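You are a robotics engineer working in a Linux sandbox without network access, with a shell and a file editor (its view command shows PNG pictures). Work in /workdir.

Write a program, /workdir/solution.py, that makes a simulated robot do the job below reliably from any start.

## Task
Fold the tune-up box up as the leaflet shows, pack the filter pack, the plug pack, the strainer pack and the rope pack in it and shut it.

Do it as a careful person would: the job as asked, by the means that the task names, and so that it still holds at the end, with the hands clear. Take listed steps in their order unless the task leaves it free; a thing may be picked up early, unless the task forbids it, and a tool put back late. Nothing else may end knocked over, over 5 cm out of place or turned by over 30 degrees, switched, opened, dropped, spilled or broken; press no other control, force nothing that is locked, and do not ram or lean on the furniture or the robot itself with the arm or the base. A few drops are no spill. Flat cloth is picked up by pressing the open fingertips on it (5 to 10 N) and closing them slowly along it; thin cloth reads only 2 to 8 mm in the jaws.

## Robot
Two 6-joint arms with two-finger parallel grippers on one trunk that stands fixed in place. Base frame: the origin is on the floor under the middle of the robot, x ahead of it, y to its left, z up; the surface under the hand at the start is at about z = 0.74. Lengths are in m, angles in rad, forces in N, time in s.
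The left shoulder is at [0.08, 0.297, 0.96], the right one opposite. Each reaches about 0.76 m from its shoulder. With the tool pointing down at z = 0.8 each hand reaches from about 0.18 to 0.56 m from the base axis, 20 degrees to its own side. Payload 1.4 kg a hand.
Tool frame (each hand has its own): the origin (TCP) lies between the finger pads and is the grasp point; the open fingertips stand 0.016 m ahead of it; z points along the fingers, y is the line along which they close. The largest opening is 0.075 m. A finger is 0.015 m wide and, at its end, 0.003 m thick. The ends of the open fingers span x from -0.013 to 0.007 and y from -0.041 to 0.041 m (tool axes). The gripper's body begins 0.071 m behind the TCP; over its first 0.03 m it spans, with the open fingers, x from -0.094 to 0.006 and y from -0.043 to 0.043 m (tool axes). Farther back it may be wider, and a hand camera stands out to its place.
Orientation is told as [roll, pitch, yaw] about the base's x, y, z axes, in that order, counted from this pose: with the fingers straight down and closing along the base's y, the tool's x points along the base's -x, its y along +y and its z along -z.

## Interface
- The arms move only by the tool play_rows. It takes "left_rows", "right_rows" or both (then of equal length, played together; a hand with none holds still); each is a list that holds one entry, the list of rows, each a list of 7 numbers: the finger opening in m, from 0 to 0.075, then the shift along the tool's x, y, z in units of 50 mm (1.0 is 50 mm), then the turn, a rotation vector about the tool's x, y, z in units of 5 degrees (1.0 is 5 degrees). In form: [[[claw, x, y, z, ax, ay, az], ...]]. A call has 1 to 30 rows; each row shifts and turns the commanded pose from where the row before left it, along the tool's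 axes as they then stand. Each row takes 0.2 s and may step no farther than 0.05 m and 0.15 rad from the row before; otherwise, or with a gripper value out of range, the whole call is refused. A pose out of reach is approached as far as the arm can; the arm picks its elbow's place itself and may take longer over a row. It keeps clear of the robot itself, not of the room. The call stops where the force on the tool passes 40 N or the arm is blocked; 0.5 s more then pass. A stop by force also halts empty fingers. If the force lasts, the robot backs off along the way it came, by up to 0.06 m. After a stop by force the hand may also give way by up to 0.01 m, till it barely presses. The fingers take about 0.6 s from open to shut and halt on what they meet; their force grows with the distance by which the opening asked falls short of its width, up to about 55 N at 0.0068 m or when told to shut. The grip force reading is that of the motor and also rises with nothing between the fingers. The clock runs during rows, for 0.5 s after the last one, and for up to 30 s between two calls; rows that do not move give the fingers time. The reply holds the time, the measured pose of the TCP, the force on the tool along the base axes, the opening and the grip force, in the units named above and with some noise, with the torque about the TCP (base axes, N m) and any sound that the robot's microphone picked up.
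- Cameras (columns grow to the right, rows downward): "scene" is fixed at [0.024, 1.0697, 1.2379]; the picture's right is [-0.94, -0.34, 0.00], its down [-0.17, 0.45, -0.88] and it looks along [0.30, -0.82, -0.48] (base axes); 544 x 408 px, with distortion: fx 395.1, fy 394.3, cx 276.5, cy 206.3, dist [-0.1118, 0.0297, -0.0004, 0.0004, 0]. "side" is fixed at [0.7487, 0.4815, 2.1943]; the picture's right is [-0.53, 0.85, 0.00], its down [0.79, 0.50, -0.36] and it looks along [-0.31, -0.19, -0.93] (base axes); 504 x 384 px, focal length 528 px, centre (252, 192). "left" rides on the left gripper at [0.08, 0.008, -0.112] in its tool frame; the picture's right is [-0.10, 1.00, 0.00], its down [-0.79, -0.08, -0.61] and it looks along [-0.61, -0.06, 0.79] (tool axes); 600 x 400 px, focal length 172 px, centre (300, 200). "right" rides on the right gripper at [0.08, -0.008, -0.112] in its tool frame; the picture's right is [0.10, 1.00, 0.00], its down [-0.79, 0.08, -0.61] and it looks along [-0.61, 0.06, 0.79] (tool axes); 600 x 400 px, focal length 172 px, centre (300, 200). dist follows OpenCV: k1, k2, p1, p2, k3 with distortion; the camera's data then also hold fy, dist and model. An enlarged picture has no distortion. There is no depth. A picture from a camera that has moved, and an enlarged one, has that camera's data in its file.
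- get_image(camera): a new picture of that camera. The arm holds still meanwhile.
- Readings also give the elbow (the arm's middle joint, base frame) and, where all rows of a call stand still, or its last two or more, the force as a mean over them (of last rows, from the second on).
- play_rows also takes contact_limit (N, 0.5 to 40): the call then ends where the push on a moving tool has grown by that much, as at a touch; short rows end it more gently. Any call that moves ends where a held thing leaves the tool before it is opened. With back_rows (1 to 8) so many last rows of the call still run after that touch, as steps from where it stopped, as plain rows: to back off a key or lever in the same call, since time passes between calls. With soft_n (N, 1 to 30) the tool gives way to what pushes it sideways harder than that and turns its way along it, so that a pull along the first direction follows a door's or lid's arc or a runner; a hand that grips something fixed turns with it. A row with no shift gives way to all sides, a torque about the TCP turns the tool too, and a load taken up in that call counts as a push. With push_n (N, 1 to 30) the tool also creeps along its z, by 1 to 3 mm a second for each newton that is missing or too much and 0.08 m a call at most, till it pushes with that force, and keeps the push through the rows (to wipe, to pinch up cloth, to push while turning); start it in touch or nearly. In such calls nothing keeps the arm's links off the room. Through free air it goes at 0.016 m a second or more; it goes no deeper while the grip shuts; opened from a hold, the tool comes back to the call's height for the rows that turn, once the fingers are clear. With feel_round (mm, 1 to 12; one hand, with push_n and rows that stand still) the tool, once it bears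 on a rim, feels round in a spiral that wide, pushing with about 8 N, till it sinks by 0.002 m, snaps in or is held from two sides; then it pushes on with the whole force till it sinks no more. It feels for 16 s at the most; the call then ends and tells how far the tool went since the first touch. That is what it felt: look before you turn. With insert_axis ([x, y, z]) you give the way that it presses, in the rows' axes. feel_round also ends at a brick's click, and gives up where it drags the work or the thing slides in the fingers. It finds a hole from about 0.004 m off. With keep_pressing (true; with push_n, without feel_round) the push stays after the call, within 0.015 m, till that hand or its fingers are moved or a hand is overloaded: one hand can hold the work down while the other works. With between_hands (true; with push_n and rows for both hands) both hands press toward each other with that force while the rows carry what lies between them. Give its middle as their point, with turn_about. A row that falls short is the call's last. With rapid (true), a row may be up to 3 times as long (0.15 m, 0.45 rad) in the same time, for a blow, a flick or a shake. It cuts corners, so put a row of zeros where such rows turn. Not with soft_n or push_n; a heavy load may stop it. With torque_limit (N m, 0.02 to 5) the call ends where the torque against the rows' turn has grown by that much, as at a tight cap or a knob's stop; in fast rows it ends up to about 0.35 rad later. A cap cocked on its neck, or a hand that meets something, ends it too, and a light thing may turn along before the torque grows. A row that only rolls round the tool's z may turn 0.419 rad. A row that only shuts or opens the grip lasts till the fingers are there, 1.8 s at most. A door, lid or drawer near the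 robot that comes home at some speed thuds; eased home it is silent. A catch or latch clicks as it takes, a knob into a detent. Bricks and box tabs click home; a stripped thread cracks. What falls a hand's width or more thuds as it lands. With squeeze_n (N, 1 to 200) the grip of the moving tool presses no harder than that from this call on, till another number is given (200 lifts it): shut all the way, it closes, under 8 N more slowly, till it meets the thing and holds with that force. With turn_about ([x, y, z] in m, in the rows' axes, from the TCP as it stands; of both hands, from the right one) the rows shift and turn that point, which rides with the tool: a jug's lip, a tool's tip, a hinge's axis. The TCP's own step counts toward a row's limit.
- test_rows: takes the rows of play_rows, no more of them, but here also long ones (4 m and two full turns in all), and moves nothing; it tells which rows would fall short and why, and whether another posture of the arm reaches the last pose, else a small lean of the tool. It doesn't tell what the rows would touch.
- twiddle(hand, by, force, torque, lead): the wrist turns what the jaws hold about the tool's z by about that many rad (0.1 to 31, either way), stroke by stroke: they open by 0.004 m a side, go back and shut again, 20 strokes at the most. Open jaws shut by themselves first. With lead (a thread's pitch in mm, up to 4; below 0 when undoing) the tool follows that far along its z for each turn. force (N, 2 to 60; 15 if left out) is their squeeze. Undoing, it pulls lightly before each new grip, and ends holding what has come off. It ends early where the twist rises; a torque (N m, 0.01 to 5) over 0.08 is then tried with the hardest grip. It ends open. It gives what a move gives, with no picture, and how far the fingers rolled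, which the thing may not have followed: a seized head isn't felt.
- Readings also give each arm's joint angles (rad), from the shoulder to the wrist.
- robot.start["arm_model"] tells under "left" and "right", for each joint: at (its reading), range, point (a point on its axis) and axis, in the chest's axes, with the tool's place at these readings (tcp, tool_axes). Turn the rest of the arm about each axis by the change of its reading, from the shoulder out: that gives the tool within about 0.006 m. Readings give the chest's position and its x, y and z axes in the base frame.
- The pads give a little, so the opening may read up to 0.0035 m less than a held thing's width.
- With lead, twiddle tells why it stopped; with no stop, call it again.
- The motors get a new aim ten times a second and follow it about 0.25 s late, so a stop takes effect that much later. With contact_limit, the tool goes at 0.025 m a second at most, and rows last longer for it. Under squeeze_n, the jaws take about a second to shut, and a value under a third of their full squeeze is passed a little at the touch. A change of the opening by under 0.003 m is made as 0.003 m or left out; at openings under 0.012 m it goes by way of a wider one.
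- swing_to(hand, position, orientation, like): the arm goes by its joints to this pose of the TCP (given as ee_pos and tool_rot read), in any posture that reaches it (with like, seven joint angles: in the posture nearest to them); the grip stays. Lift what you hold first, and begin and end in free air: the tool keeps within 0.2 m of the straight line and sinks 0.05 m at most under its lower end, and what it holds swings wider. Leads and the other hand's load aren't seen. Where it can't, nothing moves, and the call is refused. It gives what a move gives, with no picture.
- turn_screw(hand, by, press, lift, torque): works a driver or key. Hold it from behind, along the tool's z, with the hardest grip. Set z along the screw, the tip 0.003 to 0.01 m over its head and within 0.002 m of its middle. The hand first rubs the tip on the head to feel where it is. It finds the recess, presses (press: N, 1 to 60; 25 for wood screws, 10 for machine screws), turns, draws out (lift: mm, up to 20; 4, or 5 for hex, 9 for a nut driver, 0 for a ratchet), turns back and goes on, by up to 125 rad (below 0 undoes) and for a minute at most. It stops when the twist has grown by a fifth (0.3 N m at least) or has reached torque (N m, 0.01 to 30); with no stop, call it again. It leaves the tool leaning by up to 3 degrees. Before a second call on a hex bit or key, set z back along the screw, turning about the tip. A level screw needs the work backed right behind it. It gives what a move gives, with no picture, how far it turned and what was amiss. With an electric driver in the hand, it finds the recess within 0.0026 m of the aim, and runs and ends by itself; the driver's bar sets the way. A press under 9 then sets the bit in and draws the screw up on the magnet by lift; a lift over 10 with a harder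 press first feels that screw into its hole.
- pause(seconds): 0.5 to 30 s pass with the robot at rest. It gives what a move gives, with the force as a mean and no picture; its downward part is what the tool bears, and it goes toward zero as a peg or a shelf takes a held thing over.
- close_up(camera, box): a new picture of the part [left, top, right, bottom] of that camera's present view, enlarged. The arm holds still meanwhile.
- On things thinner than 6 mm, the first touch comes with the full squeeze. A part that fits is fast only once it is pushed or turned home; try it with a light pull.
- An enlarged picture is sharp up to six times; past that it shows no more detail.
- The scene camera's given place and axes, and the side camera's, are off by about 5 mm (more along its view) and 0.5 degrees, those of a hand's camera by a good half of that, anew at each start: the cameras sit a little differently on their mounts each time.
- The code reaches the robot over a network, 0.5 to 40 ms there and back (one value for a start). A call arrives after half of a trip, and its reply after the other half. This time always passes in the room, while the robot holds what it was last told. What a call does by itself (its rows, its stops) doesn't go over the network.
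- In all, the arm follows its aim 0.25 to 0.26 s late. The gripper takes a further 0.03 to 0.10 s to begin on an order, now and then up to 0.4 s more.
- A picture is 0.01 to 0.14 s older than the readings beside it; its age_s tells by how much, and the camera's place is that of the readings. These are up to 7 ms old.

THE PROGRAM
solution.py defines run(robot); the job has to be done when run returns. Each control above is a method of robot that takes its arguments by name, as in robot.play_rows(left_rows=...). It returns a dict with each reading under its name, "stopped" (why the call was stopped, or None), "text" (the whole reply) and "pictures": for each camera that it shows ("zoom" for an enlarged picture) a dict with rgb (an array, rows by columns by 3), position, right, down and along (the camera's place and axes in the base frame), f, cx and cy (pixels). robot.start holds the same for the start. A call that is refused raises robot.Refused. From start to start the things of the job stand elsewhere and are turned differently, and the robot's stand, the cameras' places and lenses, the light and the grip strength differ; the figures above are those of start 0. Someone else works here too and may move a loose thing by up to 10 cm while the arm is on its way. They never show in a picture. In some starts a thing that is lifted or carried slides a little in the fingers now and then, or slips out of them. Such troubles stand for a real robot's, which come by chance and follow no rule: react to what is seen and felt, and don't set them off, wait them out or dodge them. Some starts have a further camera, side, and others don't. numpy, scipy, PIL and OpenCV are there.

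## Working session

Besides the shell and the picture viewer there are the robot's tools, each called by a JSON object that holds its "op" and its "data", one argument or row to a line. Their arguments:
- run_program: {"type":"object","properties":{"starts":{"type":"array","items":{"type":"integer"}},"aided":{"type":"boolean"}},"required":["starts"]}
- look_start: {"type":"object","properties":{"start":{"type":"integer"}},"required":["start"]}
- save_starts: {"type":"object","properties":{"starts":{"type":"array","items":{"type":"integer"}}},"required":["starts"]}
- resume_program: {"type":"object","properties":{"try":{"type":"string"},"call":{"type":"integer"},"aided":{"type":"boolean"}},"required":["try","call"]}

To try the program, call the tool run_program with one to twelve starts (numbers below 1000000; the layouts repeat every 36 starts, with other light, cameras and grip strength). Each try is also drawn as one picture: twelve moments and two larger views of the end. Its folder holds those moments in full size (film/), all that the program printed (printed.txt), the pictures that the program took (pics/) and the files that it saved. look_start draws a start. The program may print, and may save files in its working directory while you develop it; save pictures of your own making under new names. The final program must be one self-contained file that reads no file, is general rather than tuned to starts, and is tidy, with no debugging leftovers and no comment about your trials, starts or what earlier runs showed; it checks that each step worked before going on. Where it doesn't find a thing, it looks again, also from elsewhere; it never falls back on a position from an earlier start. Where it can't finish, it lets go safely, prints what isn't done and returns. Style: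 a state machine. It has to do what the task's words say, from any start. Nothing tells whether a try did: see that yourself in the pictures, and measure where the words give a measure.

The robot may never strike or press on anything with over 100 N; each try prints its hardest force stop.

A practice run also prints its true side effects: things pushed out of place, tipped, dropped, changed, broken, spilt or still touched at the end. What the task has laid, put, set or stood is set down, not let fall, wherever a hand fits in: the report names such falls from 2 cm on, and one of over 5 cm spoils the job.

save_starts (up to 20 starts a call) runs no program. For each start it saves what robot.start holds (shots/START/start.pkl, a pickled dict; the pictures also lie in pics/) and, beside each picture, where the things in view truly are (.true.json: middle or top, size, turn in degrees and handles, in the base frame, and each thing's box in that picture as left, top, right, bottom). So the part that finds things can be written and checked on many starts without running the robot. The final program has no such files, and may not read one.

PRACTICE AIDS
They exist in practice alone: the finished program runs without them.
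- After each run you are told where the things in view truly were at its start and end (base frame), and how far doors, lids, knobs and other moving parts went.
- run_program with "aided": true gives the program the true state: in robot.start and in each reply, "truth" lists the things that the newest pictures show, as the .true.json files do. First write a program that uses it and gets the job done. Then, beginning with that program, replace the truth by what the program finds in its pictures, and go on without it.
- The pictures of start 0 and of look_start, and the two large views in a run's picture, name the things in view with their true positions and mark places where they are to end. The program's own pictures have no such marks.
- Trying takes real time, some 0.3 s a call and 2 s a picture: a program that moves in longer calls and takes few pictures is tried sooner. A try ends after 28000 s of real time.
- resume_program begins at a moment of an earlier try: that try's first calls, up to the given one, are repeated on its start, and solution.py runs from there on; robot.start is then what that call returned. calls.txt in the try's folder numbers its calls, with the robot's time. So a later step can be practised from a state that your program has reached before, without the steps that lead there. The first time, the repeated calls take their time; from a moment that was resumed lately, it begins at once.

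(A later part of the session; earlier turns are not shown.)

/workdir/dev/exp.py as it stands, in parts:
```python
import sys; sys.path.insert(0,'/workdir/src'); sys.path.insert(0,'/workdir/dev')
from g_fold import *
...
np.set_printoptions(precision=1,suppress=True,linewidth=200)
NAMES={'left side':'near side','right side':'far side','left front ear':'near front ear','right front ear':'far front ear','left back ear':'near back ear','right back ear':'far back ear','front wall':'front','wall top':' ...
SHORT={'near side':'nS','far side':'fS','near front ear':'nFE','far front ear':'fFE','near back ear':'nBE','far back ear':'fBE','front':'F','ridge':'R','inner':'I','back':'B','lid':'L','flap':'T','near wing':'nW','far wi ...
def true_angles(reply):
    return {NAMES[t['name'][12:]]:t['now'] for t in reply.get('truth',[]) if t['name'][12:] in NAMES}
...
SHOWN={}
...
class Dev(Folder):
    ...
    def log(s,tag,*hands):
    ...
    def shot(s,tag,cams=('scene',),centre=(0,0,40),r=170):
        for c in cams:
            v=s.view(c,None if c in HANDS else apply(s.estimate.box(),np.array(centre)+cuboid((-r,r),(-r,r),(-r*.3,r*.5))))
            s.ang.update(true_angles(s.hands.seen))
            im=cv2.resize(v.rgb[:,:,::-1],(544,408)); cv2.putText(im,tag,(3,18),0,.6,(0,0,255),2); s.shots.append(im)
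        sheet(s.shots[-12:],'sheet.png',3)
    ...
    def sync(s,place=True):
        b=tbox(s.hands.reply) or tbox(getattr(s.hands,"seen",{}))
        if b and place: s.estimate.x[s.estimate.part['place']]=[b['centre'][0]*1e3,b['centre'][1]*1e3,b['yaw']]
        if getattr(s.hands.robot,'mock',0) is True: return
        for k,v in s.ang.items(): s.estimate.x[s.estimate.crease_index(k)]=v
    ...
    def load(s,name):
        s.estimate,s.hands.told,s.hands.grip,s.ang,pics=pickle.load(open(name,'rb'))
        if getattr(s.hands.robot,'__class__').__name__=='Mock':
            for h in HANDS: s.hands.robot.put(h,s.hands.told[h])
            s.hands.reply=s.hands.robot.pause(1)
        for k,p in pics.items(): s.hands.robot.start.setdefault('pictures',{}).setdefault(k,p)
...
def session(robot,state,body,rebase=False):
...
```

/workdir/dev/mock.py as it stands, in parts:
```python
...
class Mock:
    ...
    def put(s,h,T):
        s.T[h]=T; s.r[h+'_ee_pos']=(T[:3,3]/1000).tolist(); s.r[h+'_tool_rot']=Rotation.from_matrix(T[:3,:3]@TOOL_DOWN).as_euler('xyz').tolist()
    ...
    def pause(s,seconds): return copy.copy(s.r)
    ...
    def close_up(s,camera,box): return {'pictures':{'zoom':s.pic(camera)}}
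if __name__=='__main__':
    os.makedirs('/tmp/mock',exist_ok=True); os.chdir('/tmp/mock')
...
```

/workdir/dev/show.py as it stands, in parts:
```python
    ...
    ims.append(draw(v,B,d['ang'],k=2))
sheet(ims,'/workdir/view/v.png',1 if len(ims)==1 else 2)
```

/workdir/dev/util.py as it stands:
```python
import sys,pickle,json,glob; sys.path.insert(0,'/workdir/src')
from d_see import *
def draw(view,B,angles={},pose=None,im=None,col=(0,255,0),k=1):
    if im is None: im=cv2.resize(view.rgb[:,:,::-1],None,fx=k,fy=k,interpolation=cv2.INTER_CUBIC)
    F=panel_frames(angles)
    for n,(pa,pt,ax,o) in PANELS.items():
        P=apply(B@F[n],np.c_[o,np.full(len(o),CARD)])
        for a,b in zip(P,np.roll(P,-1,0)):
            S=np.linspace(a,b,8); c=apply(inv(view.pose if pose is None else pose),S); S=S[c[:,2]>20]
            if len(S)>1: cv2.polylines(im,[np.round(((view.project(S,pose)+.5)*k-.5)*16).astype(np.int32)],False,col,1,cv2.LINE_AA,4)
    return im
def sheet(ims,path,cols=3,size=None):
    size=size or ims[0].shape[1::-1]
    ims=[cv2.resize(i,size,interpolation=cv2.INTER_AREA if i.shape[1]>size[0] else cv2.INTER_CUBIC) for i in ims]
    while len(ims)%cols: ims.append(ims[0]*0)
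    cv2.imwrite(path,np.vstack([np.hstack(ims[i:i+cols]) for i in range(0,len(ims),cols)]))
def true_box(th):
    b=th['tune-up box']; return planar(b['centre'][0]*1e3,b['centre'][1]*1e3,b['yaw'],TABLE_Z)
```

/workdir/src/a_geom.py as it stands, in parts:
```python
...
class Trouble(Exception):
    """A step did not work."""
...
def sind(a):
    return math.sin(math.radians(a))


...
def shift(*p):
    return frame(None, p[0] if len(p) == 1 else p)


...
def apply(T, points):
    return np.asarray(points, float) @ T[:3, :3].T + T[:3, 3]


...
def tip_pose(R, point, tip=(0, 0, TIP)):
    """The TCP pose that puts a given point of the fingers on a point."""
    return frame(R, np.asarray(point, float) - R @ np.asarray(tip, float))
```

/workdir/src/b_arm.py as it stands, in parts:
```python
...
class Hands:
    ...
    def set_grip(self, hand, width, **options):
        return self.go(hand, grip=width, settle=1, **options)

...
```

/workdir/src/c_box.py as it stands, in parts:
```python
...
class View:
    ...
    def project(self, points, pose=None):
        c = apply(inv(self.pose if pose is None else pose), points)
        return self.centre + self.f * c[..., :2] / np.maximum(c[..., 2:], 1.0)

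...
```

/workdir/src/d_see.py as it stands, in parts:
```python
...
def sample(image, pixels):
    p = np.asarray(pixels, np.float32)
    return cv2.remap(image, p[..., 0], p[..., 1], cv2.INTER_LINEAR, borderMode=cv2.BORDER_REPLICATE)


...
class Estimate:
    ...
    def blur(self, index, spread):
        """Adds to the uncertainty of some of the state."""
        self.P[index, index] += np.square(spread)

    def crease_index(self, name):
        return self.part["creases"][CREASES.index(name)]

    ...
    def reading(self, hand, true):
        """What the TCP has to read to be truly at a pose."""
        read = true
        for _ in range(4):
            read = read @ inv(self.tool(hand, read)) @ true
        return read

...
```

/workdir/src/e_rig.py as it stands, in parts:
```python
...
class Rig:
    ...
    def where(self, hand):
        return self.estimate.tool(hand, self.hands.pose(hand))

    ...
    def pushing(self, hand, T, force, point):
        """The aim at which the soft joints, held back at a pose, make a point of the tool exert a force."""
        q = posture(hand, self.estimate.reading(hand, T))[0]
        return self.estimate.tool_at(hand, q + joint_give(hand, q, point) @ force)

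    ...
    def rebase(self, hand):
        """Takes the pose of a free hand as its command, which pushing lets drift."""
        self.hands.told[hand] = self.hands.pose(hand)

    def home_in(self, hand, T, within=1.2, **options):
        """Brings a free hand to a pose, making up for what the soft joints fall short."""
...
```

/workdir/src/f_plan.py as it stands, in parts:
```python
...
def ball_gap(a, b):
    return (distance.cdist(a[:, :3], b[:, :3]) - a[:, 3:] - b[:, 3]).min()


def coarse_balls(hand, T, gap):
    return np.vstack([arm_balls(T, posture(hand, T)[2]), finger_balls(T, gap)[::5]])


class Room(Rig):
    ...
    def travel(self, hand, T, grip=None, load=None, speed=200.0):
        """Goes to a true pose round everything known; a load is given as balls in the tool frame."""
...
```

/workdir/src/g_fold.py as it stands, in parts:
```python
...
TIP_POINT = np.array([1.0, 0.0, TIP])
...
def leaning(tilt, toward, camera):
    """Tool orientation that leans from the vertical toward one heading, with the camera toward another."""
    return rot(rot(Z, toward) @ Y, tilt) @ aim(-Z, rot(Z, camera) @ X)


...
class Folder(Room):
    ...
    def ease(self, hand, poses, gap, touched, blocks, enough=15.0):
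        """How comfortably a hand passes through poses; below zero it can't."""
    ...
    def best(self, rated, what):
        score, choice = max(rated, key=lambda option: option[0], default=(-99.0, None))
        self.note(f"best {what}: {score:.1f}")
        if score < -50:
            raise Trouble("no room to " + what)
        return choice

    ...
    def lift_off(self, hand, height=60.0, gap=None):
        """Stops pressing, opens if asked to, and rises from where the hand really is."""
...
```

{"op": "resume_program", "data": {
  "try": "056_start21",
  "call": 1110,
  "aided": true
}}

```text
start 21: the program ran to its end; ended at 2024 s after 15 calls; force stops 0; side effects: kit box is still touched; picture: runs/057_start21/film.png
truly, at the start (base frame, m): tune-up box middle [0.462, 0.039, 0.741], turned -1.0 degrees; filter pack middle [0.372, -0.276, 0.753], turned 173.0 degrees; tune-up box inside top [0.462, 0.041, 0.743], turned -1.0 degrees; plug pack middle [0.489, -0.223, 0.752], turned 16.0 degrees; strainer pack middle [0.621, -0.353, 0.754], turned 8.0 degrees; rope pack middle [0.631, -0.236, 0.752], turned -141.0 degrees; tune-up box left side middle [0.339, 0.042, 0.741], turned to 0.0 degrees (shut 90.0, open 0.0); tune-up box left front ear middle [0.337, -0.071, 0.741], turned to -0.0 degrees (shut 90.0, open 0.0); tune-up box left back ear middle [0.341, 0.154, 0.741], turned to 0.0 degrees (shut 90.0, open 0.0); tune-up box front wall middle [0.46, -0.074, 0.741], turned to -0.0 degrees (shut 90.0, open 0.0); tune-up box back wall middle [0.464, 0.153, 0.741], turned to -0.0 degrees (shut 90.0, open 0.0); tune-up box wall top middle [0.459, -0.104, 0.741], turned to -0.0 degrees (shut 90.0, open 0.0); tune-up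 box left lid wing middle [0.354, 0.266, 0.741], turned to 0.0 degrees (shut 90.0, open 0.0); tune-up box inner wall middle [0.459, -0.133, 0.741], turned to -0.0 degrees (shut 90.0, open 0.0); tune-up box lid middle [0.466, 0.261, 0.741], turned to 0.0 degrees (shut 90.0, open 0.0); tune-up box right side middle [0.585, 0.037, 0.741], turned to 0.0 degrees (shut 90.0, open 0.0)
truly, at the end (base frame, m): tune-up box middle [0.399, 0.072, 0.741], turned -1.0 degrees; filter pack middle [0.372, -0.276, 0.753], turned 173.0 degrees; tune-up box inside top [0.4, 0.074, 0.743], turned -1.0 degrees; plug pack middle [0.489, -0.223, 0.752], turned 16.0 degrees; strainer pack middle [0.621, -0.353, 0.754], turned 8.0 degrees; rope pack middle [0.631, -0.236, 0.752], turned -141.0 degrees; tune-up box inner wall middle [0.399, -0.023, 0.8], turned to 72.0 degrees (shut 90.0, open 0.0); tune-up box wall top middle [0.398, -0.047, 0.787], turned to 33.6 degrees (shut 90.0, open 0.0); tune-up box back wall middle [0.401, 0.186, 0.742], turned to 0.0 degrees (shut 90.0, open 0.0); tune-up box front wall middle [0.398, -0.031, 0.762], turned to 51.8 degrees (shut 90.0, open 0.0); tune-up box right back ear middle [0.474, 0.159, 0.773], turned to 81.1 degrees (shut 90.0, open 0.0); tune-up box left back ear middle [0.329, 0.158, 0.772], turned to 86.3 degrees (shut 90.0, open 0.0); tune-up box right front ear middle [0.471, -0.013, 0.773], turned to 87.1 degrees (shut 90.0, open 0.0); tune-up box left front ear middle [0.327, -0.015, 0.772], turned to 81.0 degrees (shut 90.0, open 0.0); tune-up box right side middle [0.501, 0.071, 0.768], turned to 79.0 degrees (shut 90.0, open 0.0); tune-up box left side middle [0.299, 0.073, 0.768], turned to 81.4 degrees (shut 90.0, open 0.0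)
truly, parts that move: tune-up box left side turns from 90 (shut) to 0 (open) degrees: 0 at the start, 0 to 87.9 on the way, 81.4 at the end; tune-up box left front ear turns from 90 (shut) to 0 (open) degrees: -0 at the start, -0 to 96.9 on the way, 81 at the end; tune-up box left back ear turns from 90 (shut) to 0 (open) degrees: 0 at the start, 0 to 86.3 on the way, 86.3 at the end; tune-up box front wall turns from 90 (shut) to 0 (open) degrees: -0 at the start, -0.9 to 91.7 on the way, 51.8 at the end; tune-up box back wall turns from 90 (shut) to 0 (open) degrees: -0 at the start, -0 to 0.2 on the way, 0 at the end; tune-up box wall top turns from 90 (shut) to 0 (open) degrees: -0 at the start, -0 to 60.4 on the way, 33.6 at the end; tune-up box left lid wing turns from 90 (shut) to 0 (open) degrees: 0 at the start, 0 to 92.6 on the way, 92.6 at the end; tune-up box inner wall turns from 90 (shut) to 0 (open) degrees: -0 at the start, -0 to 123 on the way, 72 at the end
2002s start F=90 R=53 I=123 nS=87 nFE=90 nBE=86 fS=87 fFE=90 fBE=81 box=400,73,-1 | r -11,-86,22 F=-1,0,10 g=9.8/26N
2003s loose R=48 I=120 box=400,73,-1 | r -13,-86,21 F=-5,-2,-1 g=16.1/3N
2004s shut R=51 I=122 box=400,73,-1 | r -13,-87,21 F=-3,-4,-1 g=11.9/9N
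2008s down R=60 I=120 box=400,73,-1 | r -13,-91,6 F=-1,1,13 g=8.8/32N
2010s loose R=50 box=400,73,-1 | r -9,-86,14 F=-0,-0,-4 g=16.1/2N
2011s shut R=56 I=123 box=400,73,-1 | r -9,-88,15 F=4,4,-5 g=9.1/20N
2014s down R=60 I=119 box=400,73,-1 | r -10,-91,8 F=0,1,24 g=8.8/18N
2016s loose R=52 box=400,73,-1 | r -7,-85,9 F=1,0,-4 g=16.1/2N
2017s shut R=58 I=122 box=400,73,-1 | r -7,-88,10 F=4,2,-4 g=8.8/26N
2020s down R=60 I=119 box=400,73,-1 | r -10,-91,3 F=1,1,24 g=8.8/26N
2021s hard  box=400,73,-1 | r -10,-91,3 F=-0,1,25 g=8.4/38N
2024s off F=52 R=34 I=72 nS=81 nFE=81 fS=79 fFE=87 box=399,72,-1 | r -8,-91,69 F=-0,-0,-1 g=29.4/0N
```

```bash
cd /workdir; cat > dev/rect3.py <<'E'
import sys; sys.path.insert(0,'/workdir/dev')
from exp import *
def rect(f,u0,u1,v0,v1,k=6,z=3):
    d=pickle.load(open(f,'rb')); v=d['view']; E=d['est']; E.blur(E.part['place'],[5,5,1]); 
    for n,a in d['ang'].items(): E.x[E.crease_index(n)]=a
    print(E.fit([v])); B=E.box()
    U,V=np.meshgrid(np.arange(u0,u1,1/k),np.arange(v1,v0,-1/k))
    im=sample(v.rgb[:,:,::-1].copy(),v.project(apply(B,np.dstack([U,V,U*0+z]))))
    for vv in range(int(v0),int(v1),5): cv2.putText(im,str(vv),(0,int((v1-vv)*k)+4),0,.4,(0,0,255)); cv2.line(im,(30,int((v1-vv)*k)),(45,int((v1-vv)*k)),(0,0,255))
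    return im
if __name__=='__main__':
    sheet([rect(f,-110,110,-110,-55) for f in sys.argv[1:]],'/workdir/view/v.png',1)
E
python3 dev/rect3.py runs/051_start21/v001.pkl runs/050_start21/v001.pkl
```

```text
0.9866666666666667
0.8979591836734694
```

View /workdir/view/v.png

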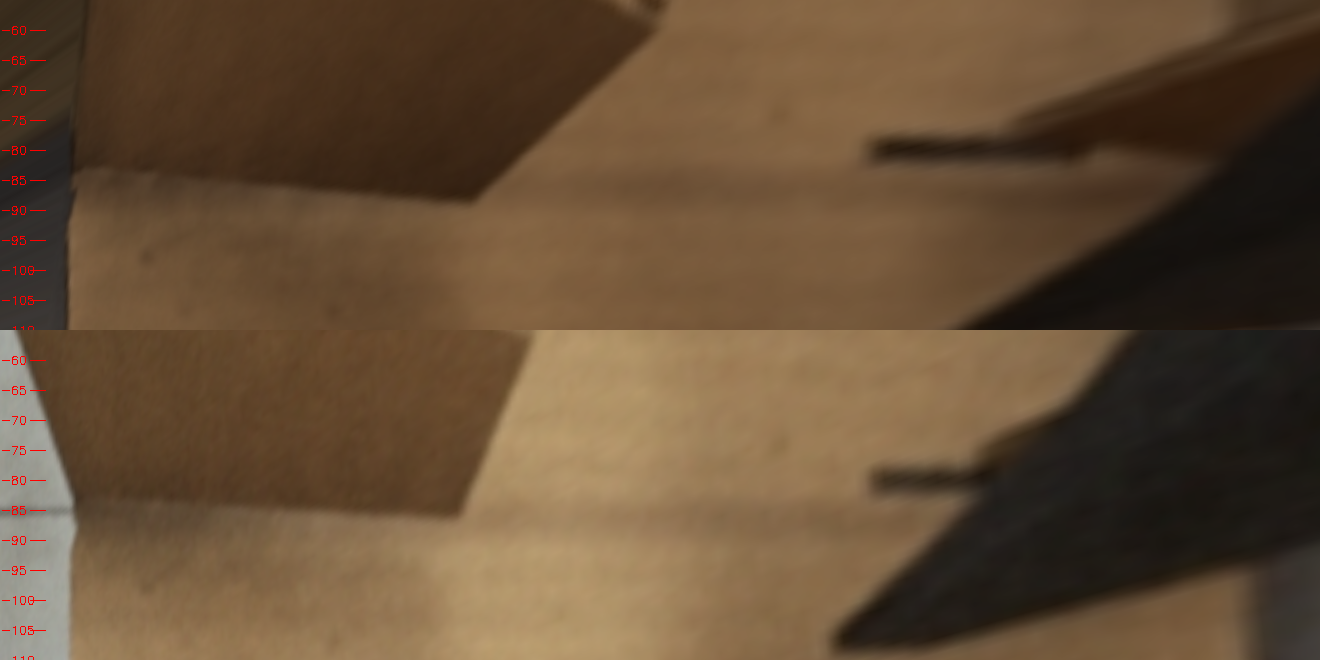

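```bash
cd /workdir; cat > solution.py <<'E'
import sys; sys.path.insert(0,'/workdir/dev')
from exp import *
def run(robot): session(robot,'dev/a56.pkl',go,True)
def go(R,E,H):
    R.sync(); B=E.box(); h='right'
    if getattr(H.robot,'mock',0) is True:
        E.x[E.part['place']]=[400,73,-1]; B=E.box()
        H.robot.put('right',E.reading(h,B@tip_pose(aim(-Z,-X),(-11,-86,22),TIP_POINT))); H.robot.r['right_finger_gap']=.01; H.pause(1); R.rebase(h)
        for k,v in dict(front=90,ridge=53,inner=123).items(): E.x[E.crease_index(k)]=v
    def L(tag,*hs):
        a=true_angles(H.reply); R.log(tag+' '+' '.join(f'{SHORT[k]}:{a[k]}' for k in ('front','ridge','inner','near side','far side') if k in a),*hs)
        for l in H.reply['text'].split('\n'):
            if any(k in l for k in ('sound','heard','click','mic')): print('   >>',l[:150])
    L('start',h)
    R.lift_off('left',70)
    blocks=R.blocks(); mine=coarse_balls(h,R.where(h),10); rated=[]
    for u in (-70,-55,-40):
      for tilt in (20,30,40,50):
        for toward in (90,110,130):
          for cam in range(0,360,30):
            T=tip_pose(leaning(tilt,toward,cam),apply(B,(u,-82,59)),TIP_POINT)
            e=R.ease('left',[T],0,('ridge','inner','front','near front ear'),blocks)
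            if e>0: rated.append((min(e,ball_gap(coarse_balls('left',T,0),mine)-5)-.1*tilt,(u,tilt,toward,cam,T)))
    u,tilt,toward,cam,T=R.best(rated,'press'); print(u,tilt,toward,cam)
    R.travel('left',shift(0,0,20)@T)
    R.home_in('left',shift(0,0,6)@T); R.shot('a',centre=(0,-86,60),r=90)
    for f in (8,18,30):
        R.go('left',R.pushing('left',T,-f*Z,TIP_POINT),speed=20,settle=3); L(f'press {f}','left',h)
    R.shot('b',centre=(0,-86,60),r=90)
    for g in (12,15,18):
        H.set_grip(h,g,squeeze_n=200); H.pause(1); L(f'gap {g}','left',h)
    H.set_grip(h,0,squeeze_n=25); L('shut','left',h)
    R.shot('c',centre=(0,-86,60),r=90)
    R.lift_off('left',50); R.lift_off(h,70,gap=30); L('off',h)
    R.shot('d',centre=(0,-86,40),r=90)
E
python3 dev/mock.py 2>&1 | cut -c1-200 | head -4
```

```text
0s start   | r -11,-86,22 F=0,0,0 g=10.0/0N
best press: 10.0
-70 50 110 210
6s press 8   | l -78,-70,42 F=0,0,0 g=74.9/0N | r -11,-86,22 F=0,0,0 g=10.0/0N
```

{"op": "resume_program", "data": {
  "try": "056_start21",
  "call": 1110,
  "aided": true
}}

```text
start 21: the program ran to its end; ended at 2035 s after 24 calls; force stops 0; side effects: kit box front is still touched; kit box inner is still touched; picture: runs/058_start21/film.png
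truly, at the start (base frame, m): tune-up box middle [0.462, 0.039, 0.741], turned -1.0 degrees; filter pack middle [0.372, -0.276, 0.753], turned 173.0 degrees; tune-up box inside top [0.462, 0.041, 0.743], turned -1.0 degrees; plug pack middle [0.489, -0.223, 0.752], turned 16.0 degrees; strainer pack middle [0.621, -0.353, 0.754], turned 8.0 degrees; rope pack middle [0.631, -0.236, 0.752], turned -141.0 degrees; tune-up box left side middle [0.339, 0.042, 0.741], turned to 0.0 degrees (shut 90.0, open 0.0); tune-up box left front ear middle [0.337, -0.071, 0.741], turned to -0.0 degrees (shut 90.0, open 0.0); tune-up box left back ear middle [0.341, 0.154, 0.741], turned to 0.0 degrees (shut 90.0, open 0.0); tune-up box front wall middle [0.46, -0.074, 0.741], turned to -0.0 degrees (shut 90.0, open 0.0); tune-up box back wall middle [0.464, 0.153, 0.741], turned to -0.0 degrees (shut 90.0, open 0.0); tune-up box wall top middle [0.459, -0.104, 0.741], turned to -0.0 degrees (shut 90.0, open 0.0); tune-up box left lid wing middle [0.354, 0.266, 0.741], turned to 0.0 degrees (shut 90.0, open 0.0); tune-up box inner wall middle [0.459, -0.133, 0.741], turned to -0.0 degrees (shut 90.0, open 0.0); tune-up box lid middle [0.466, 0.261, 0.741], turned to 0.0 degrees (shut 90.0, open 0.0); tune-up box right side middle [0.585, 0.037, 0.741], turned to 0.0 degrees (shut 90.0, open 0.0)
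truly, at the end (base frame, m): tune-up box middle [0.398, 0.057, 0.791], turned 1.0 degrees; filter pack middle [0.372, -0.276, 0.753], turned 173.0 degrees; tune-up box inside top [0.398, 0.059, 0.792], turned 1.0 degrees; plug pack middle [0.489, -0.223, 0.752], turned 16.0 degrees; strainer pack middle [0.621, -0.353, 0.754], turned 8.0 degrees; rope pack middle [0.631, -0.236, 0.752], turned -141.0 degrees; tune-up box inner wall middle [0.399, -0.005, 0.838], turned to 96.2 degrees (shut 90.0, open 0.0); tune-up box front wall middle [0.4, -0.024, 0.833], turned to 87.9 degrees (shut 90.0, open 0.0); tune-up box wall top middle [0.4, -0.017, 0.86], turned to 53.9 degrees (shut 90.0, open 0.0); tune-up box left front ear middle [0.331, -0.021, 0.833], turned to 89.4 degrees (shut 90.0, open 0.0); tune-up box left side middle [0.301, 0.06, 0.817], turned to 87.7 degrees (shut 90.0, open 0.0); tune-up box right front ear middle [0.468, -0.019, 0.833], turned to 89.4 degrees (shut 90.0, open 0.0); tune-up box right side middle [0.496, 0.064, 0.817], turned to 87.7 degrees (shut 90.0, open 0.0); tune-up box left back ear middle [0.328, 0.145, 0.802], turned to 86.3 degrees (shut 90.0, open 0.0); tune-up box right back ear middle [0.465, 0.15, 0.802], turned to 81.1 degrees (shut 90.0, open 0.0); tune-up box back wall middle [0.396, 0.169, 0.77], turned to 0.9 degrees (shut 90.0, open 0.0)
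truly, parts that move: tune-up box left side turns from 90 (shut) to 0 (open) degrees: 0 at the start, 0 to 88.4 on the way, 87.7 at the end; tune-up box left front ear turns from 90 (shut) to 0 (open) degrees: -0 at the start, -0 to 90 on the way, 89.4 at the end; tune-up box left back ear turns from 90 (shut) to 0 (open) degrees: 0 at the start, 0 to 86.3 on the way, 86.3 at the end; tune-up box front wall turns from 90 (shut) to 0 (open) degrees: -0 at the start, -0 to 90.5 on the way, 87.9 at the end; tune-up box back wall turns from 90 (shut) to 0 (open) degrees: -0 at the start, -1.6 to 0.9 on the way, 0.9 at the end; tune-up box wall top turns from 90 (shut) to 0 (open) degrees: -0 at the start, -0 to 71.5 on the way, 53.9 at the end; tune-up box left lid wing turns from 90 (shut) to 0 (open) degrees: 0 at the start, 0 to 92.6 on the way, 92.6 at the end; tune-up box inner wall turns from 90 (shut) to 0 (open) degrees: -0 at the start, -0 to 123 on the way, 96.2 at the end
2002s start F:90.5 R:53.3 I:123.0 nS:87.3 fS:87.3 F=90 R=53 I=123 nS=87 nFE=90 nBE=86 fS=87 fBE=81 box=400,73,-1 | r -11,-86,22 F=-1,0,10 g=9.8/26N
best press: 10.0
-70 50 110 210
2014s press 8 F:90.5 R:59.9 I:119.6 nS:87.9 fS:87.9 R=60 I=120 B=-2 fFE=90 box=400,72,-1 z744 tilt2 | l -73,-81,57 F=-1,4,11 g=0.0/36N | r -11,-88,21 F=-1,-1,8 g=8.4/36N
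2017s press 18 F:90.5 R:60.1 I:119.4 nS:88.0 fS:88.0  box=400,72,-1 z744 tilt2 | l -75,-80,55 F=1,3,16 g=0.0/36N | r -11,-88,21 F=-2,-2,7 g=8.4/35N
2020s press 30 F:90.5 R:60.1 I:119.4 nS:88.0 fS:88.0  box=400,72,-1 z743 tilt1 | l -79,-77,50 F=0,1,22 g=0.0/36N | r -11,-88,21 F=-1,-0,8 g=8.4/35N
2023s gap 12 F:89.7 R:69.8 I:107.3 nS:88.3 fS:88.3 R=70 I=107 box=400,72,-1 | l -79,-76,50 F=1,2,22 g=0.0/36N | r -10,-86,18 F=-4,-2,1 g=10.5/8N
2025s gap 15 F:89.7 R:69.8 I:107.3 nS:88.3 fS:88.3  box=400,72,-1 | l -79,-76,50 F=1,2,23 g=0.0/36N | r -9,-86,18 F=-2,-1,1 g=14.7/0N
2028s gap 18 F:89.7 R:69.8 I:107.2 nS:88.3 fS:88.3  box=400,72,-1 | l -79,-76,50 F=1,1,22 g=0.0/36N | r -9,-86,17 F=2,1,-1 g=17.5/0N
2029s shut F:89.9 R:71.4 I:108.8 nS:88.4 fS:88.4 R=71 box=400,72,-1 z742 tilt1 | l -79,-76,50 F=2,1,20 g=0.0/36N | r -8,-86,17 F=0,1,0 g=8.8/29N
2035s off F:87.9 R:53.9 I:96.2 nS:87.7 fS:87.7 F=88 R=54 I=96 B=1 box=398,57,1 z791 tilt10 | r -6,-87,84 F=-0,1,-2 g=30.1/1N
```

View /workdir/runs/058_start21/sheet.png

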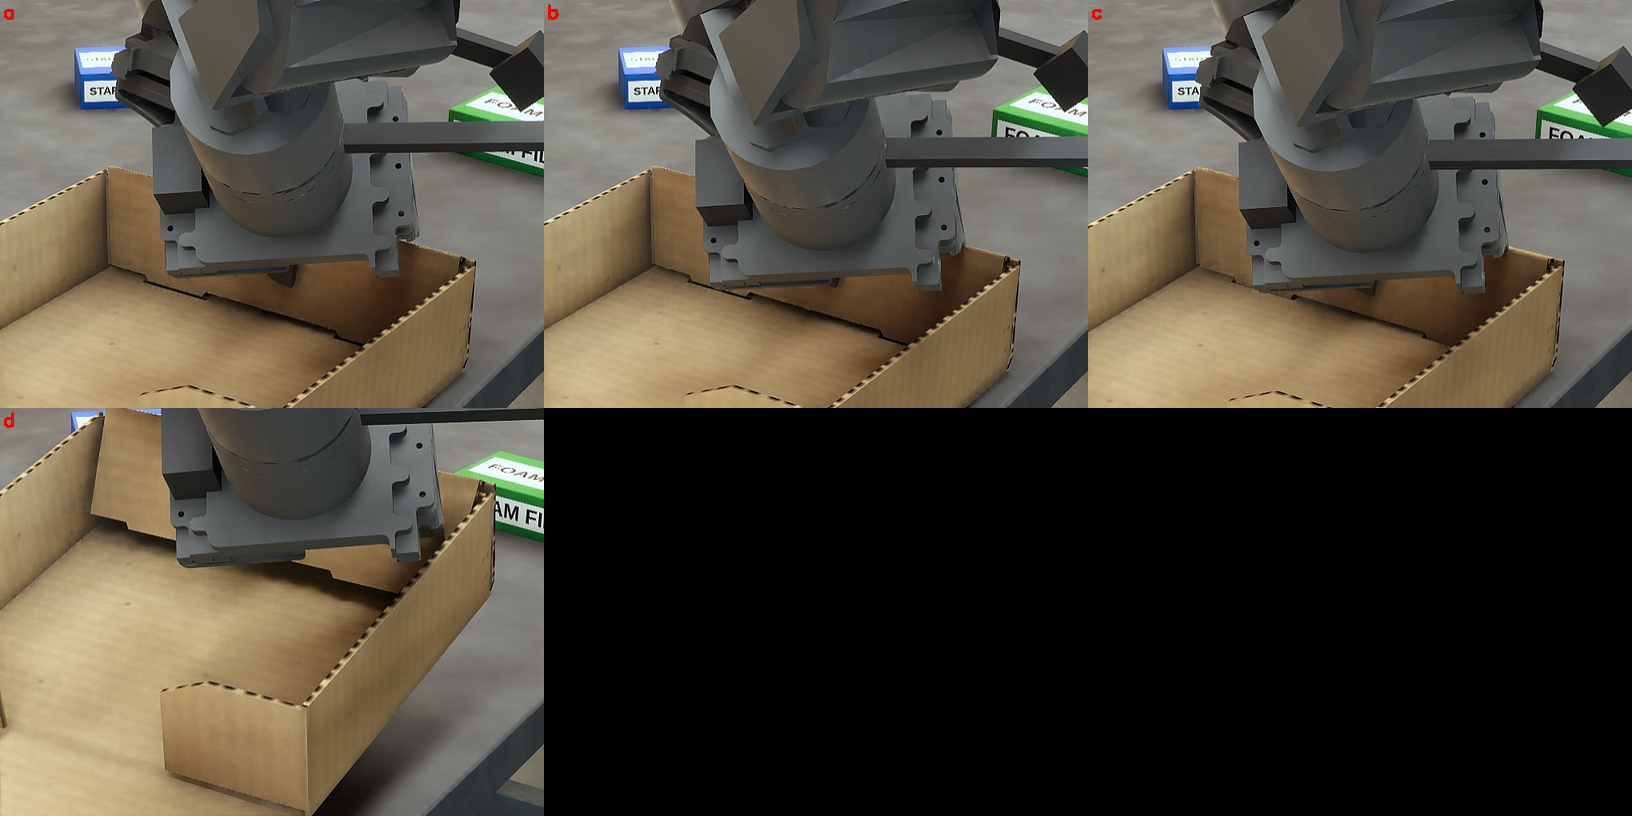

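```bash
cd /workdir; cp runs/058_start21/a.pkl dev/a58.pkl; tail -16 runs/058_start21/calls.txt | tr '\n' ';'; cat >> dev/exp.py <<'E'
def L(R,tag,*hs):
    H=R.hands; a=true_angles(H.reply); SHOWN.update(a); R.log(tag+' '+' '.join(f'{SHORT[k]}:{a[k]}' for k in R.watch if k in a),*hs)
    for l in H.reply['text'].split('\n'):
        if any(k in l for k in ('sound','heard','click','mic')): print('   >>',l[:150])
Dev.L=L; Dev.watch=('front','ridge','inner','near side','far side')
E
cat > solution.py <<'E'
import sys; sys.path.insert(0,'/workdir/dev')
from exp import *
def run(robot): session(robot,'dev/a58.pkl',go,True)
def go(R,E,H):
    R.sync(); B=E.box(); h='right'; L=R.L
    L('start','left',h)
    for f in (4,8,12):
        H.set_grip(h,0,squeeze_n=f); H.pause(1); L(f'squeeze {f}',h)
    H.set_grip(h,14,squeeze_n=200); L('open',h)
    T=R.where('left')
    R.go('left',R.pushing('left',T,-36*Z+8*B[:3,1],TIP_POINT),speed=20,settle=3); L('press more','left')
    for f in (6,12,20):
        H.set_grip(h,0,squeeze_n=f); H.pause(1); L(f'squeeze {f}',h)
    H.set_grip(h,14,squeeze_n=200); L('open',h)
    R.shot('c',centre=(0,-86,20),r=60)
    H.set_grip(h,70); R.lift_off('left',50); L('off',h)
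E
python3 dev/mock.py 2>&1 | cut -c1-200 | tail -1
```

```text
1119 2019.6 s play_rows;1120 2019.7 s close_up;1121 2021.1 s play_rows;1122 2022.6 s pause;1123 2023.7 s play_rows;1124 2025.2 s pause;1125 2026.1 s play_rows;1126 2027.6 s pause;1127 2029.0 s play_rows;1128 2029.0 s close_up;1129 2030.3 s play_rows;1130 2031.4 s play_rows;1131 2032.3 s play_rows;1132 2033.5 s play_rows;1133 2034.6 s play_rows;1134 2034.6 s close_up;calls 13
```

{"op": "resume_program", "data": {
  "try": "058_start21",
  "call": 1126,
  "aided": true
}}

```text
start 21: the program ran to its end; ended at 2050 s after 19 calls; force stops 0; side effects: kit box roll is still touched; picture: runs/059_start21/film.png
truly, at the start (base frame, m): tune-up box middle [0.462, 0.039, 0.741], turned -1.0 degrees; filter pack middle [0.372, -0.276, 0.753], turned 173.0 degrees; tune-up box inside top [0.462, 0.041, 0.743], turned -1.0 degrees; plug pack middle [0.489, -0.223, 0.752], turned 16.0 degrees; strainer pack middle [0.621, -0.353, 0.754], turned 8.0 degrees; rope pack middle [0.631, -0.236, 0.752], turned -141.0 degrees; tune-up box left side middle [0.339, 0.042, 0.741], turned to 0.0 degrees (shut 90.0, open 0.0); tune-up box left front ear middle [0.337, -0.071, 0.741], turned to -0.0 degrees (shut 90.0, open 0.0); tune-up box left back ear middle [0.341, 0.154, 0.741], turned to 0.0 degrees (shut 90.0, open 0.0); tune-up box front wall middle [0.46, -0.074, 0.741], turned to -0.0 degrees (shut 90.0, open 0.0); tune-up box back wall middle [0.464, 0.153, 0.741], turned to -0.0 degrees (shut 90.0, open 0.0); tune-up box wall top middle [0.459, -0.104, 0.741], turned to -0.0 degrees (shut 90.0, open 0.0); tune-up box left lid wing middle [0.354, 0.266, 0.741], turned to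 0.0 degrees (shut 90.0, open 0.0); tune-up box inner wall middle [0.459, -0.133, 0.741], turned to -0.0 degrees (shut 90.0, open 0.0); tune-up box lid middle [0.466, 0.261, 0.741], turned to 0.0 degrees (shut 90.0, open 0.0); tune-up box right side middle [0.585, 0.037, 0.741], turned to 0.0 degrees (shut 90.0, open 0.0)
truly, at the end (base frame, m): tune-up box middle [0.372, 0.073, 0.742], turned -3.0 degrees; filter pack middle [0.372, -0.276, 0.753], turned 173.0 degrees; tune-up box inside top [0.372, 0.074, 0.743], turned -3.0 degrees; plug pack middle [0.489, -0.223, 0.752], turned 16.0 degrees; strainer pack middle [0.621, -0.353, 0.754], turned 8.0 degrees; rope pack middle [0.631, -0.236, 0.752], turned -141.0 degrees; tune-up box front wall middle [0.368, -0.029, 0.764], turned to 56.2 degrees (shut 90.0, open 0.0); tune-up box left side middle [0.272, 0.078, 0.768], turned to 81.2 degrees (shut 90.0, open 0.0); tune-up box inner wall middle [0.368, -0.018, 0.799], turned to 70.1 degrees (shut 90.0, open 0.0); tune-up box wall top middle [0.367, -0.043, 0.789], turned to 37.9 degrees (shut 90.0, open 0.0); tune-up box right front ear middle [0.441, -0.016, 0.773], turned to 86.8 degrees (shut 90.0, open 0.0); tune-up box left front ear middle [0.296, -0.011, 0.772], turned to 81.9 degrees (shut 90.0, open 0.0); tune-up box left back ear middle [0.305, 0.161, 0.772], turned to 86.2 degrees (shut 90.0, open 0.0); tune-up box right side middle [0.474, 0.068, 0.768], turned to 79.5 degrees (shut 90.0, open 0.0); tune-up box back wall middle [0.378, 0.186, 0.742], turned to 0.0 degrees (shut 90.0, open 0.0); tune-up box right back ear middle [0.449, 0.157, 0.773], turned to 81.0 degrees (shut 90.0, open 0.0)
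truly, parts that move: tune-up box left side turns from 90 (shut) to 0 (open) degrees: 0 at the start, 0 to 88.3 on the way, 81.2 at the end; tune-up box left front ear turns from 90 (shut) to 0 (open) degrees: -0 at the start, -0 to 90 on the way, 81.9 at the end; tune-up box left back ear turns from 90 (shut) to 0 (open) degrees: 0 at the start, 0 to 86.3 on the way, 86.2 at the end; tune-up box front wall turns from 90 (shut) to 0 (open) degrees: -0 at the start, -0 to 90.5 on the way, 56.2 at the end; tune-up box back wall turns from 90 (shut) to 0 (open) degrees: -0 at the start, -1.6 to 0.1 on the way, 0 at the end; tune-up box wall top turns from 90 (shut) to 0 (open) degrees: -0 at the start, -0 to 69.8 on the way, 37.9 at the end; tune-up box left lid wing turns from 90 (shut) to 0 (open) degrees: 0 at the start, 0 to 92.6 on the way, 92.6 at the end; tune-up box inner wall turns from 90 (shut) to 0 (open) degrees: -0 at the start, -0 to 123 on the way, 70.1 at the end
2028s start F:89.7 R:69.8 I:107.2 nS:88.3 fS:88.3  box=400,72,-1 | l -79,-76,49 F=1,1,22 g=0.0/37N | r -9,-85,17 F=1,2,-1 g=17.5/0N
2030s squeeze 4 F:89.7 R:69.8 I:107.2 nS:88.3 fS:88.3  box=400,72,-1 | r -8,-84,17 F=-1,-1,0 g=11.2/3N
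2033s squeeze 8 F:89.9 R:69.5 I:109.1 nS:88.3 fS:88.3  box=400,72,-1 | r -8,-85,17 F=-0,1,1 g=9.8/18N
2035s squeeze 12 F:89.9 R:69.4 I:109.3 nS:88.3 fS:88.3  box=400,72,-1 | r -8,-85,17 F=-1,-0,-0 g=9.5/18N
2036s open F:89.9 R:69.4 I:109.3 nS:88.3 fS:88.3  box=399,72,0 | r -8,-85,17 F=-0,1,1 g=13.6/0N
   !! out of reach
2038s press more F:89.7 R:64.2 I:109.5 nS:87.7 fS:88.0  box=393,72,0 z746 tilt3 | l -88,-45,18 F=7,-5,13 g=0.0/37N
2041s squeeze 6 F:90.0 R:68.1 I:111.8 nS:88.1 fS:88.2  box=392,72,0 z748 tilt4 | r -11,-86,18 F=0,1,2 g=9.1/20N
2043s squeeze 12 F:90.0 R:68.1 I:111.9 nS:88.1 fS:88.2  box=392,72,0 z748 tilt4 | r -11,-86,18 F=0,1,2 g=8.8/20N
2046s squeeze 20 F:90.0 R:68.1 I:111.9 nS:88.1 fS:88.2  box=392,72,0 z748 tilt4 | r -11,-86,18 F=-0,0,3 g=8.8/20N
2047s open F:89.7 R:63.2 I:110.8 nS:87.8 fS:88.0  box=392,72,0 z751 tilt6 | r -10,-84,18 F=1,3,1 g=14.3/1N
   !! out of reach
2050s off F:56.2 R:37.9 I:70.1 nS:81.2 fS:79.5  box=372,73,-3 | r -10,-85,18 F=-2,-1,0 g=69.6/0N
```

```bash
cd /workdir; cat > solution.py <<'E'
import sys; sys.path.insert(0,'/workdir/dev')
from exp import *
def run(robot): session(robot,'dev/a58.pkl',go,True)
def go(R,E,H):
    R.sync(); B=E.box(); h='right'; L=R.L
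    L('start','left',h)
    for f in (30,50,50):
        H.set_grip(h,13,squeeze_n=200); L('open',h)
        H.set_grip(h,0,squeeze_n=f); H.pause(1); L(f'squeeze {f}',h)
    H.set_grip(h,13,squeeze_n=200); L('open',h)
    R.shot('c',centre=(0,-86,10),r=70)
    H.set_grip(h,70); R.lift_off('left',50); L('off',h)
E
python3 dev/mock.py 2>&1 | cut -c1-200 | tail -1
```

```text
calls 10
```

{"op": "resume_program", "data": {
  "try": "058_start21",
  "call": 1127,
  "aided": true
}}

```text
start 21: the program ran to its end; ended at 2044 s after 14 calls; force stops 0; side effects: none; picture: runs/060_start21/film.png
truly, at the start (base frame, m): tune-up box middle [0.462, 0.039, 0.741], turned -1.0 degrees; filter pack middle [0.372, -0.276, 0.753], turned 173.0 degrees; tune-up box inside top [0.462, 0.041, 0.743], turned -1.0 degrees; plug pack middle [0.489, -0.223, 0.752], turned 16.0 degrees; strainer pack middle [0.621, -0.353, 0.754], turned 8.0 degrees; rope pack middle [0.631, -0.236, 0.752], turned -141.0 degrees; tune-up box left side middle [0.339, 0.042, 0.741], turned to 0.0 degrees (shut 90.0, open 0.0); tune-up box left front ear middle [0.337, -0.071, 0.741], turned to -0.0 degrees (shut 90.0, open 0.0); tune-up box left back ear middle [0.341, 0.154, 0.741], turned to 0.0 degrees (shut 90.0, open 0.0); tune-up box front wall middle [0.46, -0.074, 0.741], turned to -0.0 degrees (shut 90.0, open 0.0); tune-up box back wall middle [0.464, 0.153, 0.741], turned to -0.0 degrees (shut 90.0, open 0.0); tune-up box wall top middle [0.459, -0.104, 0.741], turned to -0.0 degrees (shut 90.0, open 0.0); tune-up box left lid wing middle [0.354, 0.266, 0.741], turned to 0.0 degrees (shut 90.0, open 0.0); tune-up box inner wall middle [0.459, -0.133,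 0.741], turned to -0.0 degrees (shut 90.0, open 0.0); tune-up box lid middle [0.466, 0.261, 0.741], turned to 0.0 degrees (shut 90.0, open 0.0); tune-up box right side middle [0.585, 0.037, 0.741], turned to 0.0 degrees (shut 90.0, open 0.0)
truly, at the end (base frame, m): tune-up box middle [0.367, 0.079, 0.742], turned -5.0 degrees; filter pack middle [0.372, -0.276, 0.753], turned 173.0 degrees; tune-up box inside top [0.367, 0.08, 0.743], turned -5.0 degrees; plug pack middle [0.489, -0.223, 0.752], turned 16.0 degrees; strainer pack middle [0.621, -0.353, 0.754], turned 8.0 degrees; rope pack middle [0.631, -0.236, 0.752], turned -141.0 degrees; tune-up box right front ear middle [0.427, -0.011, 0.769], turned to 89.6 degrees (shut 90.0, open 0.0); tune-up box front wall middle [0.359, -0.008, 0.768], turned to 89.6 degrees (shut 90.0, open 0.0); tune-up box inner wall middle [0.36, -0.001, 0.77], turned to 100.2 degrees (shut 90.0, open 0.0); tune-up box wall top middle [0.359, -0.004, 0.795], turned to 78.9 degrees (shut 90.0, open 0.0); tune-up box left side middle [0.27, 0.088, 0.768], turned to 88.5 degrees (shut 90.0, open 0.0); tune-up box right side middle [0.464, 0.07, 0.768], turned to 88.8 degrees (shut 90.0, open 0.0); tune-up box left back ear middle [0.307, 0.17, 0.769], turned to 86.3 degrees (shut 90.0, open 0.0); tune-up box back wall middle [0.378, 0.192, 0.742], turned to -0.0 degrees (shut 90.0, open 0.0); tune-up box right back ear middle [0.443, 0.16, 0.769], turned to 81.1 degrees (shut 90.0, open 0.0); tune-up box left lid wing middle [0.297, 0.311, 0.762], turned to 92.6 degrees (shut 90.0, open 0.0)
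truly, parts that move: tune-up box left side turns from 90 (shut) to 0 (open) degrees: 0 at the start, 0 to 88.8 on the way, 88.5 at the end; tune-up box left front ear turns from 90 (shut) to 0 (open) degrees: -0 at the start, -0 to 89.9 on the way, 89.9 at the end; tune-up box left back ear turns from 90 (shut) to 0 (open) degrees: 0 at the start, 0 to 86.3 on the way, 86.3 at the end; tune-up box front wall turns from 90 (shut) to 0 (open) degrees: -0 at the start, -0 to 89.9 on the way, 89.6 at the end; tune-up box back wall turns from 90 (shut) to 0 (open) degrees: -0 at the start, -0.9 to 0.6 on the way, -0 at the end; tune-up box wall top turns from 90 (shut) to 0 (open) degrees: -0 at the start, -0 to 83 on the way, 78.9 at the end; tune-up box left lid wing turns from 90 (shut) to 0 (open) degrees: 0 at the start, 0 to 92.6 on the way, 92.6 at the end; tune-up box inner wall turns from 90 (shut) to 0 (open) degrees: -0 at the start, -0 to 108.8 on the way, 100.2 at the end
2029s start F:89.9 R:71.4 I:108.8 nS:88.4 fS:88.4  box=400,72,-1 z742 tilt1 | l -79,-76,49 F=2,0,21 g=0.0/37N | r -8,-85,17 F=0,1,0 g=8.8/28N
2030s open F:89.5 R:81.7 I:97.5 nS:88.8 fS:88.8  box=400,72,-1 | r -8,-86,17 F=-0,1,-0 g=12.9/0N heard=click, click
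   >> heard: click, click
2033s squeeze 30 F:89.6 R:83.0 I:97.5 nS:88.7 fS:88.9  box=397,72,-1 | r -10,-87,17 F=-1,1,0 g=8.8/31N
2034s open F:89.5 R:81.5 I:97.7 nS:88.5 fS:88.9  box=393,72,-1 z756 tilt9 | r -9,-86,17 F=0,1,1 g=12.9/0N
2036s squeeze 50 F:89.6 R:81.7 I:98.8 nS:88.6 fS:88.9  box=393,72,-1 z756 tilt9 | r -9,-86,17 F=-3,-1,0 g=8.8/52N
2037s open F:89.5 R:80.2 I:98.9 nS:88.6 fS:88.9  box=393,72,-1 z756 tilt9 | r -9,-86,17 F=0,1,1 g=12.6/0N
2040s squeeze 50 F:89.6 R:80.4 I:100.1 nS:88.6 fS:88.9  box=392,72,-1 z756 tilt9 | r -9,-86,17 F=-2,-0,-0 g=8.8/52N
2041s open F:89.6 R:78.9 I:100.2 nS:88.5 fS:88.9  box=392,72,-1 z757 tilt9 | r -9,-86,18 F=-2,-1,2 g=12.6/0N
   !! out of reach
2044s off F:89.6 R:78.9 I:100.2 nS:88.5 fS:88.8  box=367,79,-5 | r -9,-87,18 F=-0,-2,1 g=69.6/0N
```

```bash
cd /workdir; cat > solution.py <<'E'
import sys; sys.path.insert(0,'/workdir/dev')
from exp import *
def run(robot): session(robot,'dev/a56.pkl',go,True)
def go(R,E,H):
    R.sync(); B=E.box(); h='right'
    def L(t):
        R.L(t,h)
        if 'heard' in H.reply: raise Trouble('done')
    R.watch=('front','ridge','inner','near side')
    L('start')
    for f in (25,6,6):
        H.set_grip(h,0,squeeze_n=f); L(f'squeeze {f}')
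        H.set_grip(h,12,squeeze_n=200); L('open')
    def at(z,lam,g): return B@tip_pose(rot(X,-lam)@aim(-Z,-X),(-10,-78.4,z),(1,g/2,TIP))
    for lam,f in ((6,12),(10,20)):
        g=9.7+43*sind(lam)
        R.go(h,at(20,lam,g),grip=g+3,speed=30,turn=10,settle=1); L(f'lean {lam}')
        H.set_grip(h,0,squeeze_n=f); L(f'squeeze {f}')
        for z in (14,8):
            R.go(h,at(z,lam,g),speed=15,settle=2); L('down')
        H.set_grip(h,g+3,squeeze_n=200); L('open')
E
python3 dev/mock.py 2>&1 | cut -c1-200 | tail -1
```

```text
calls 16
```

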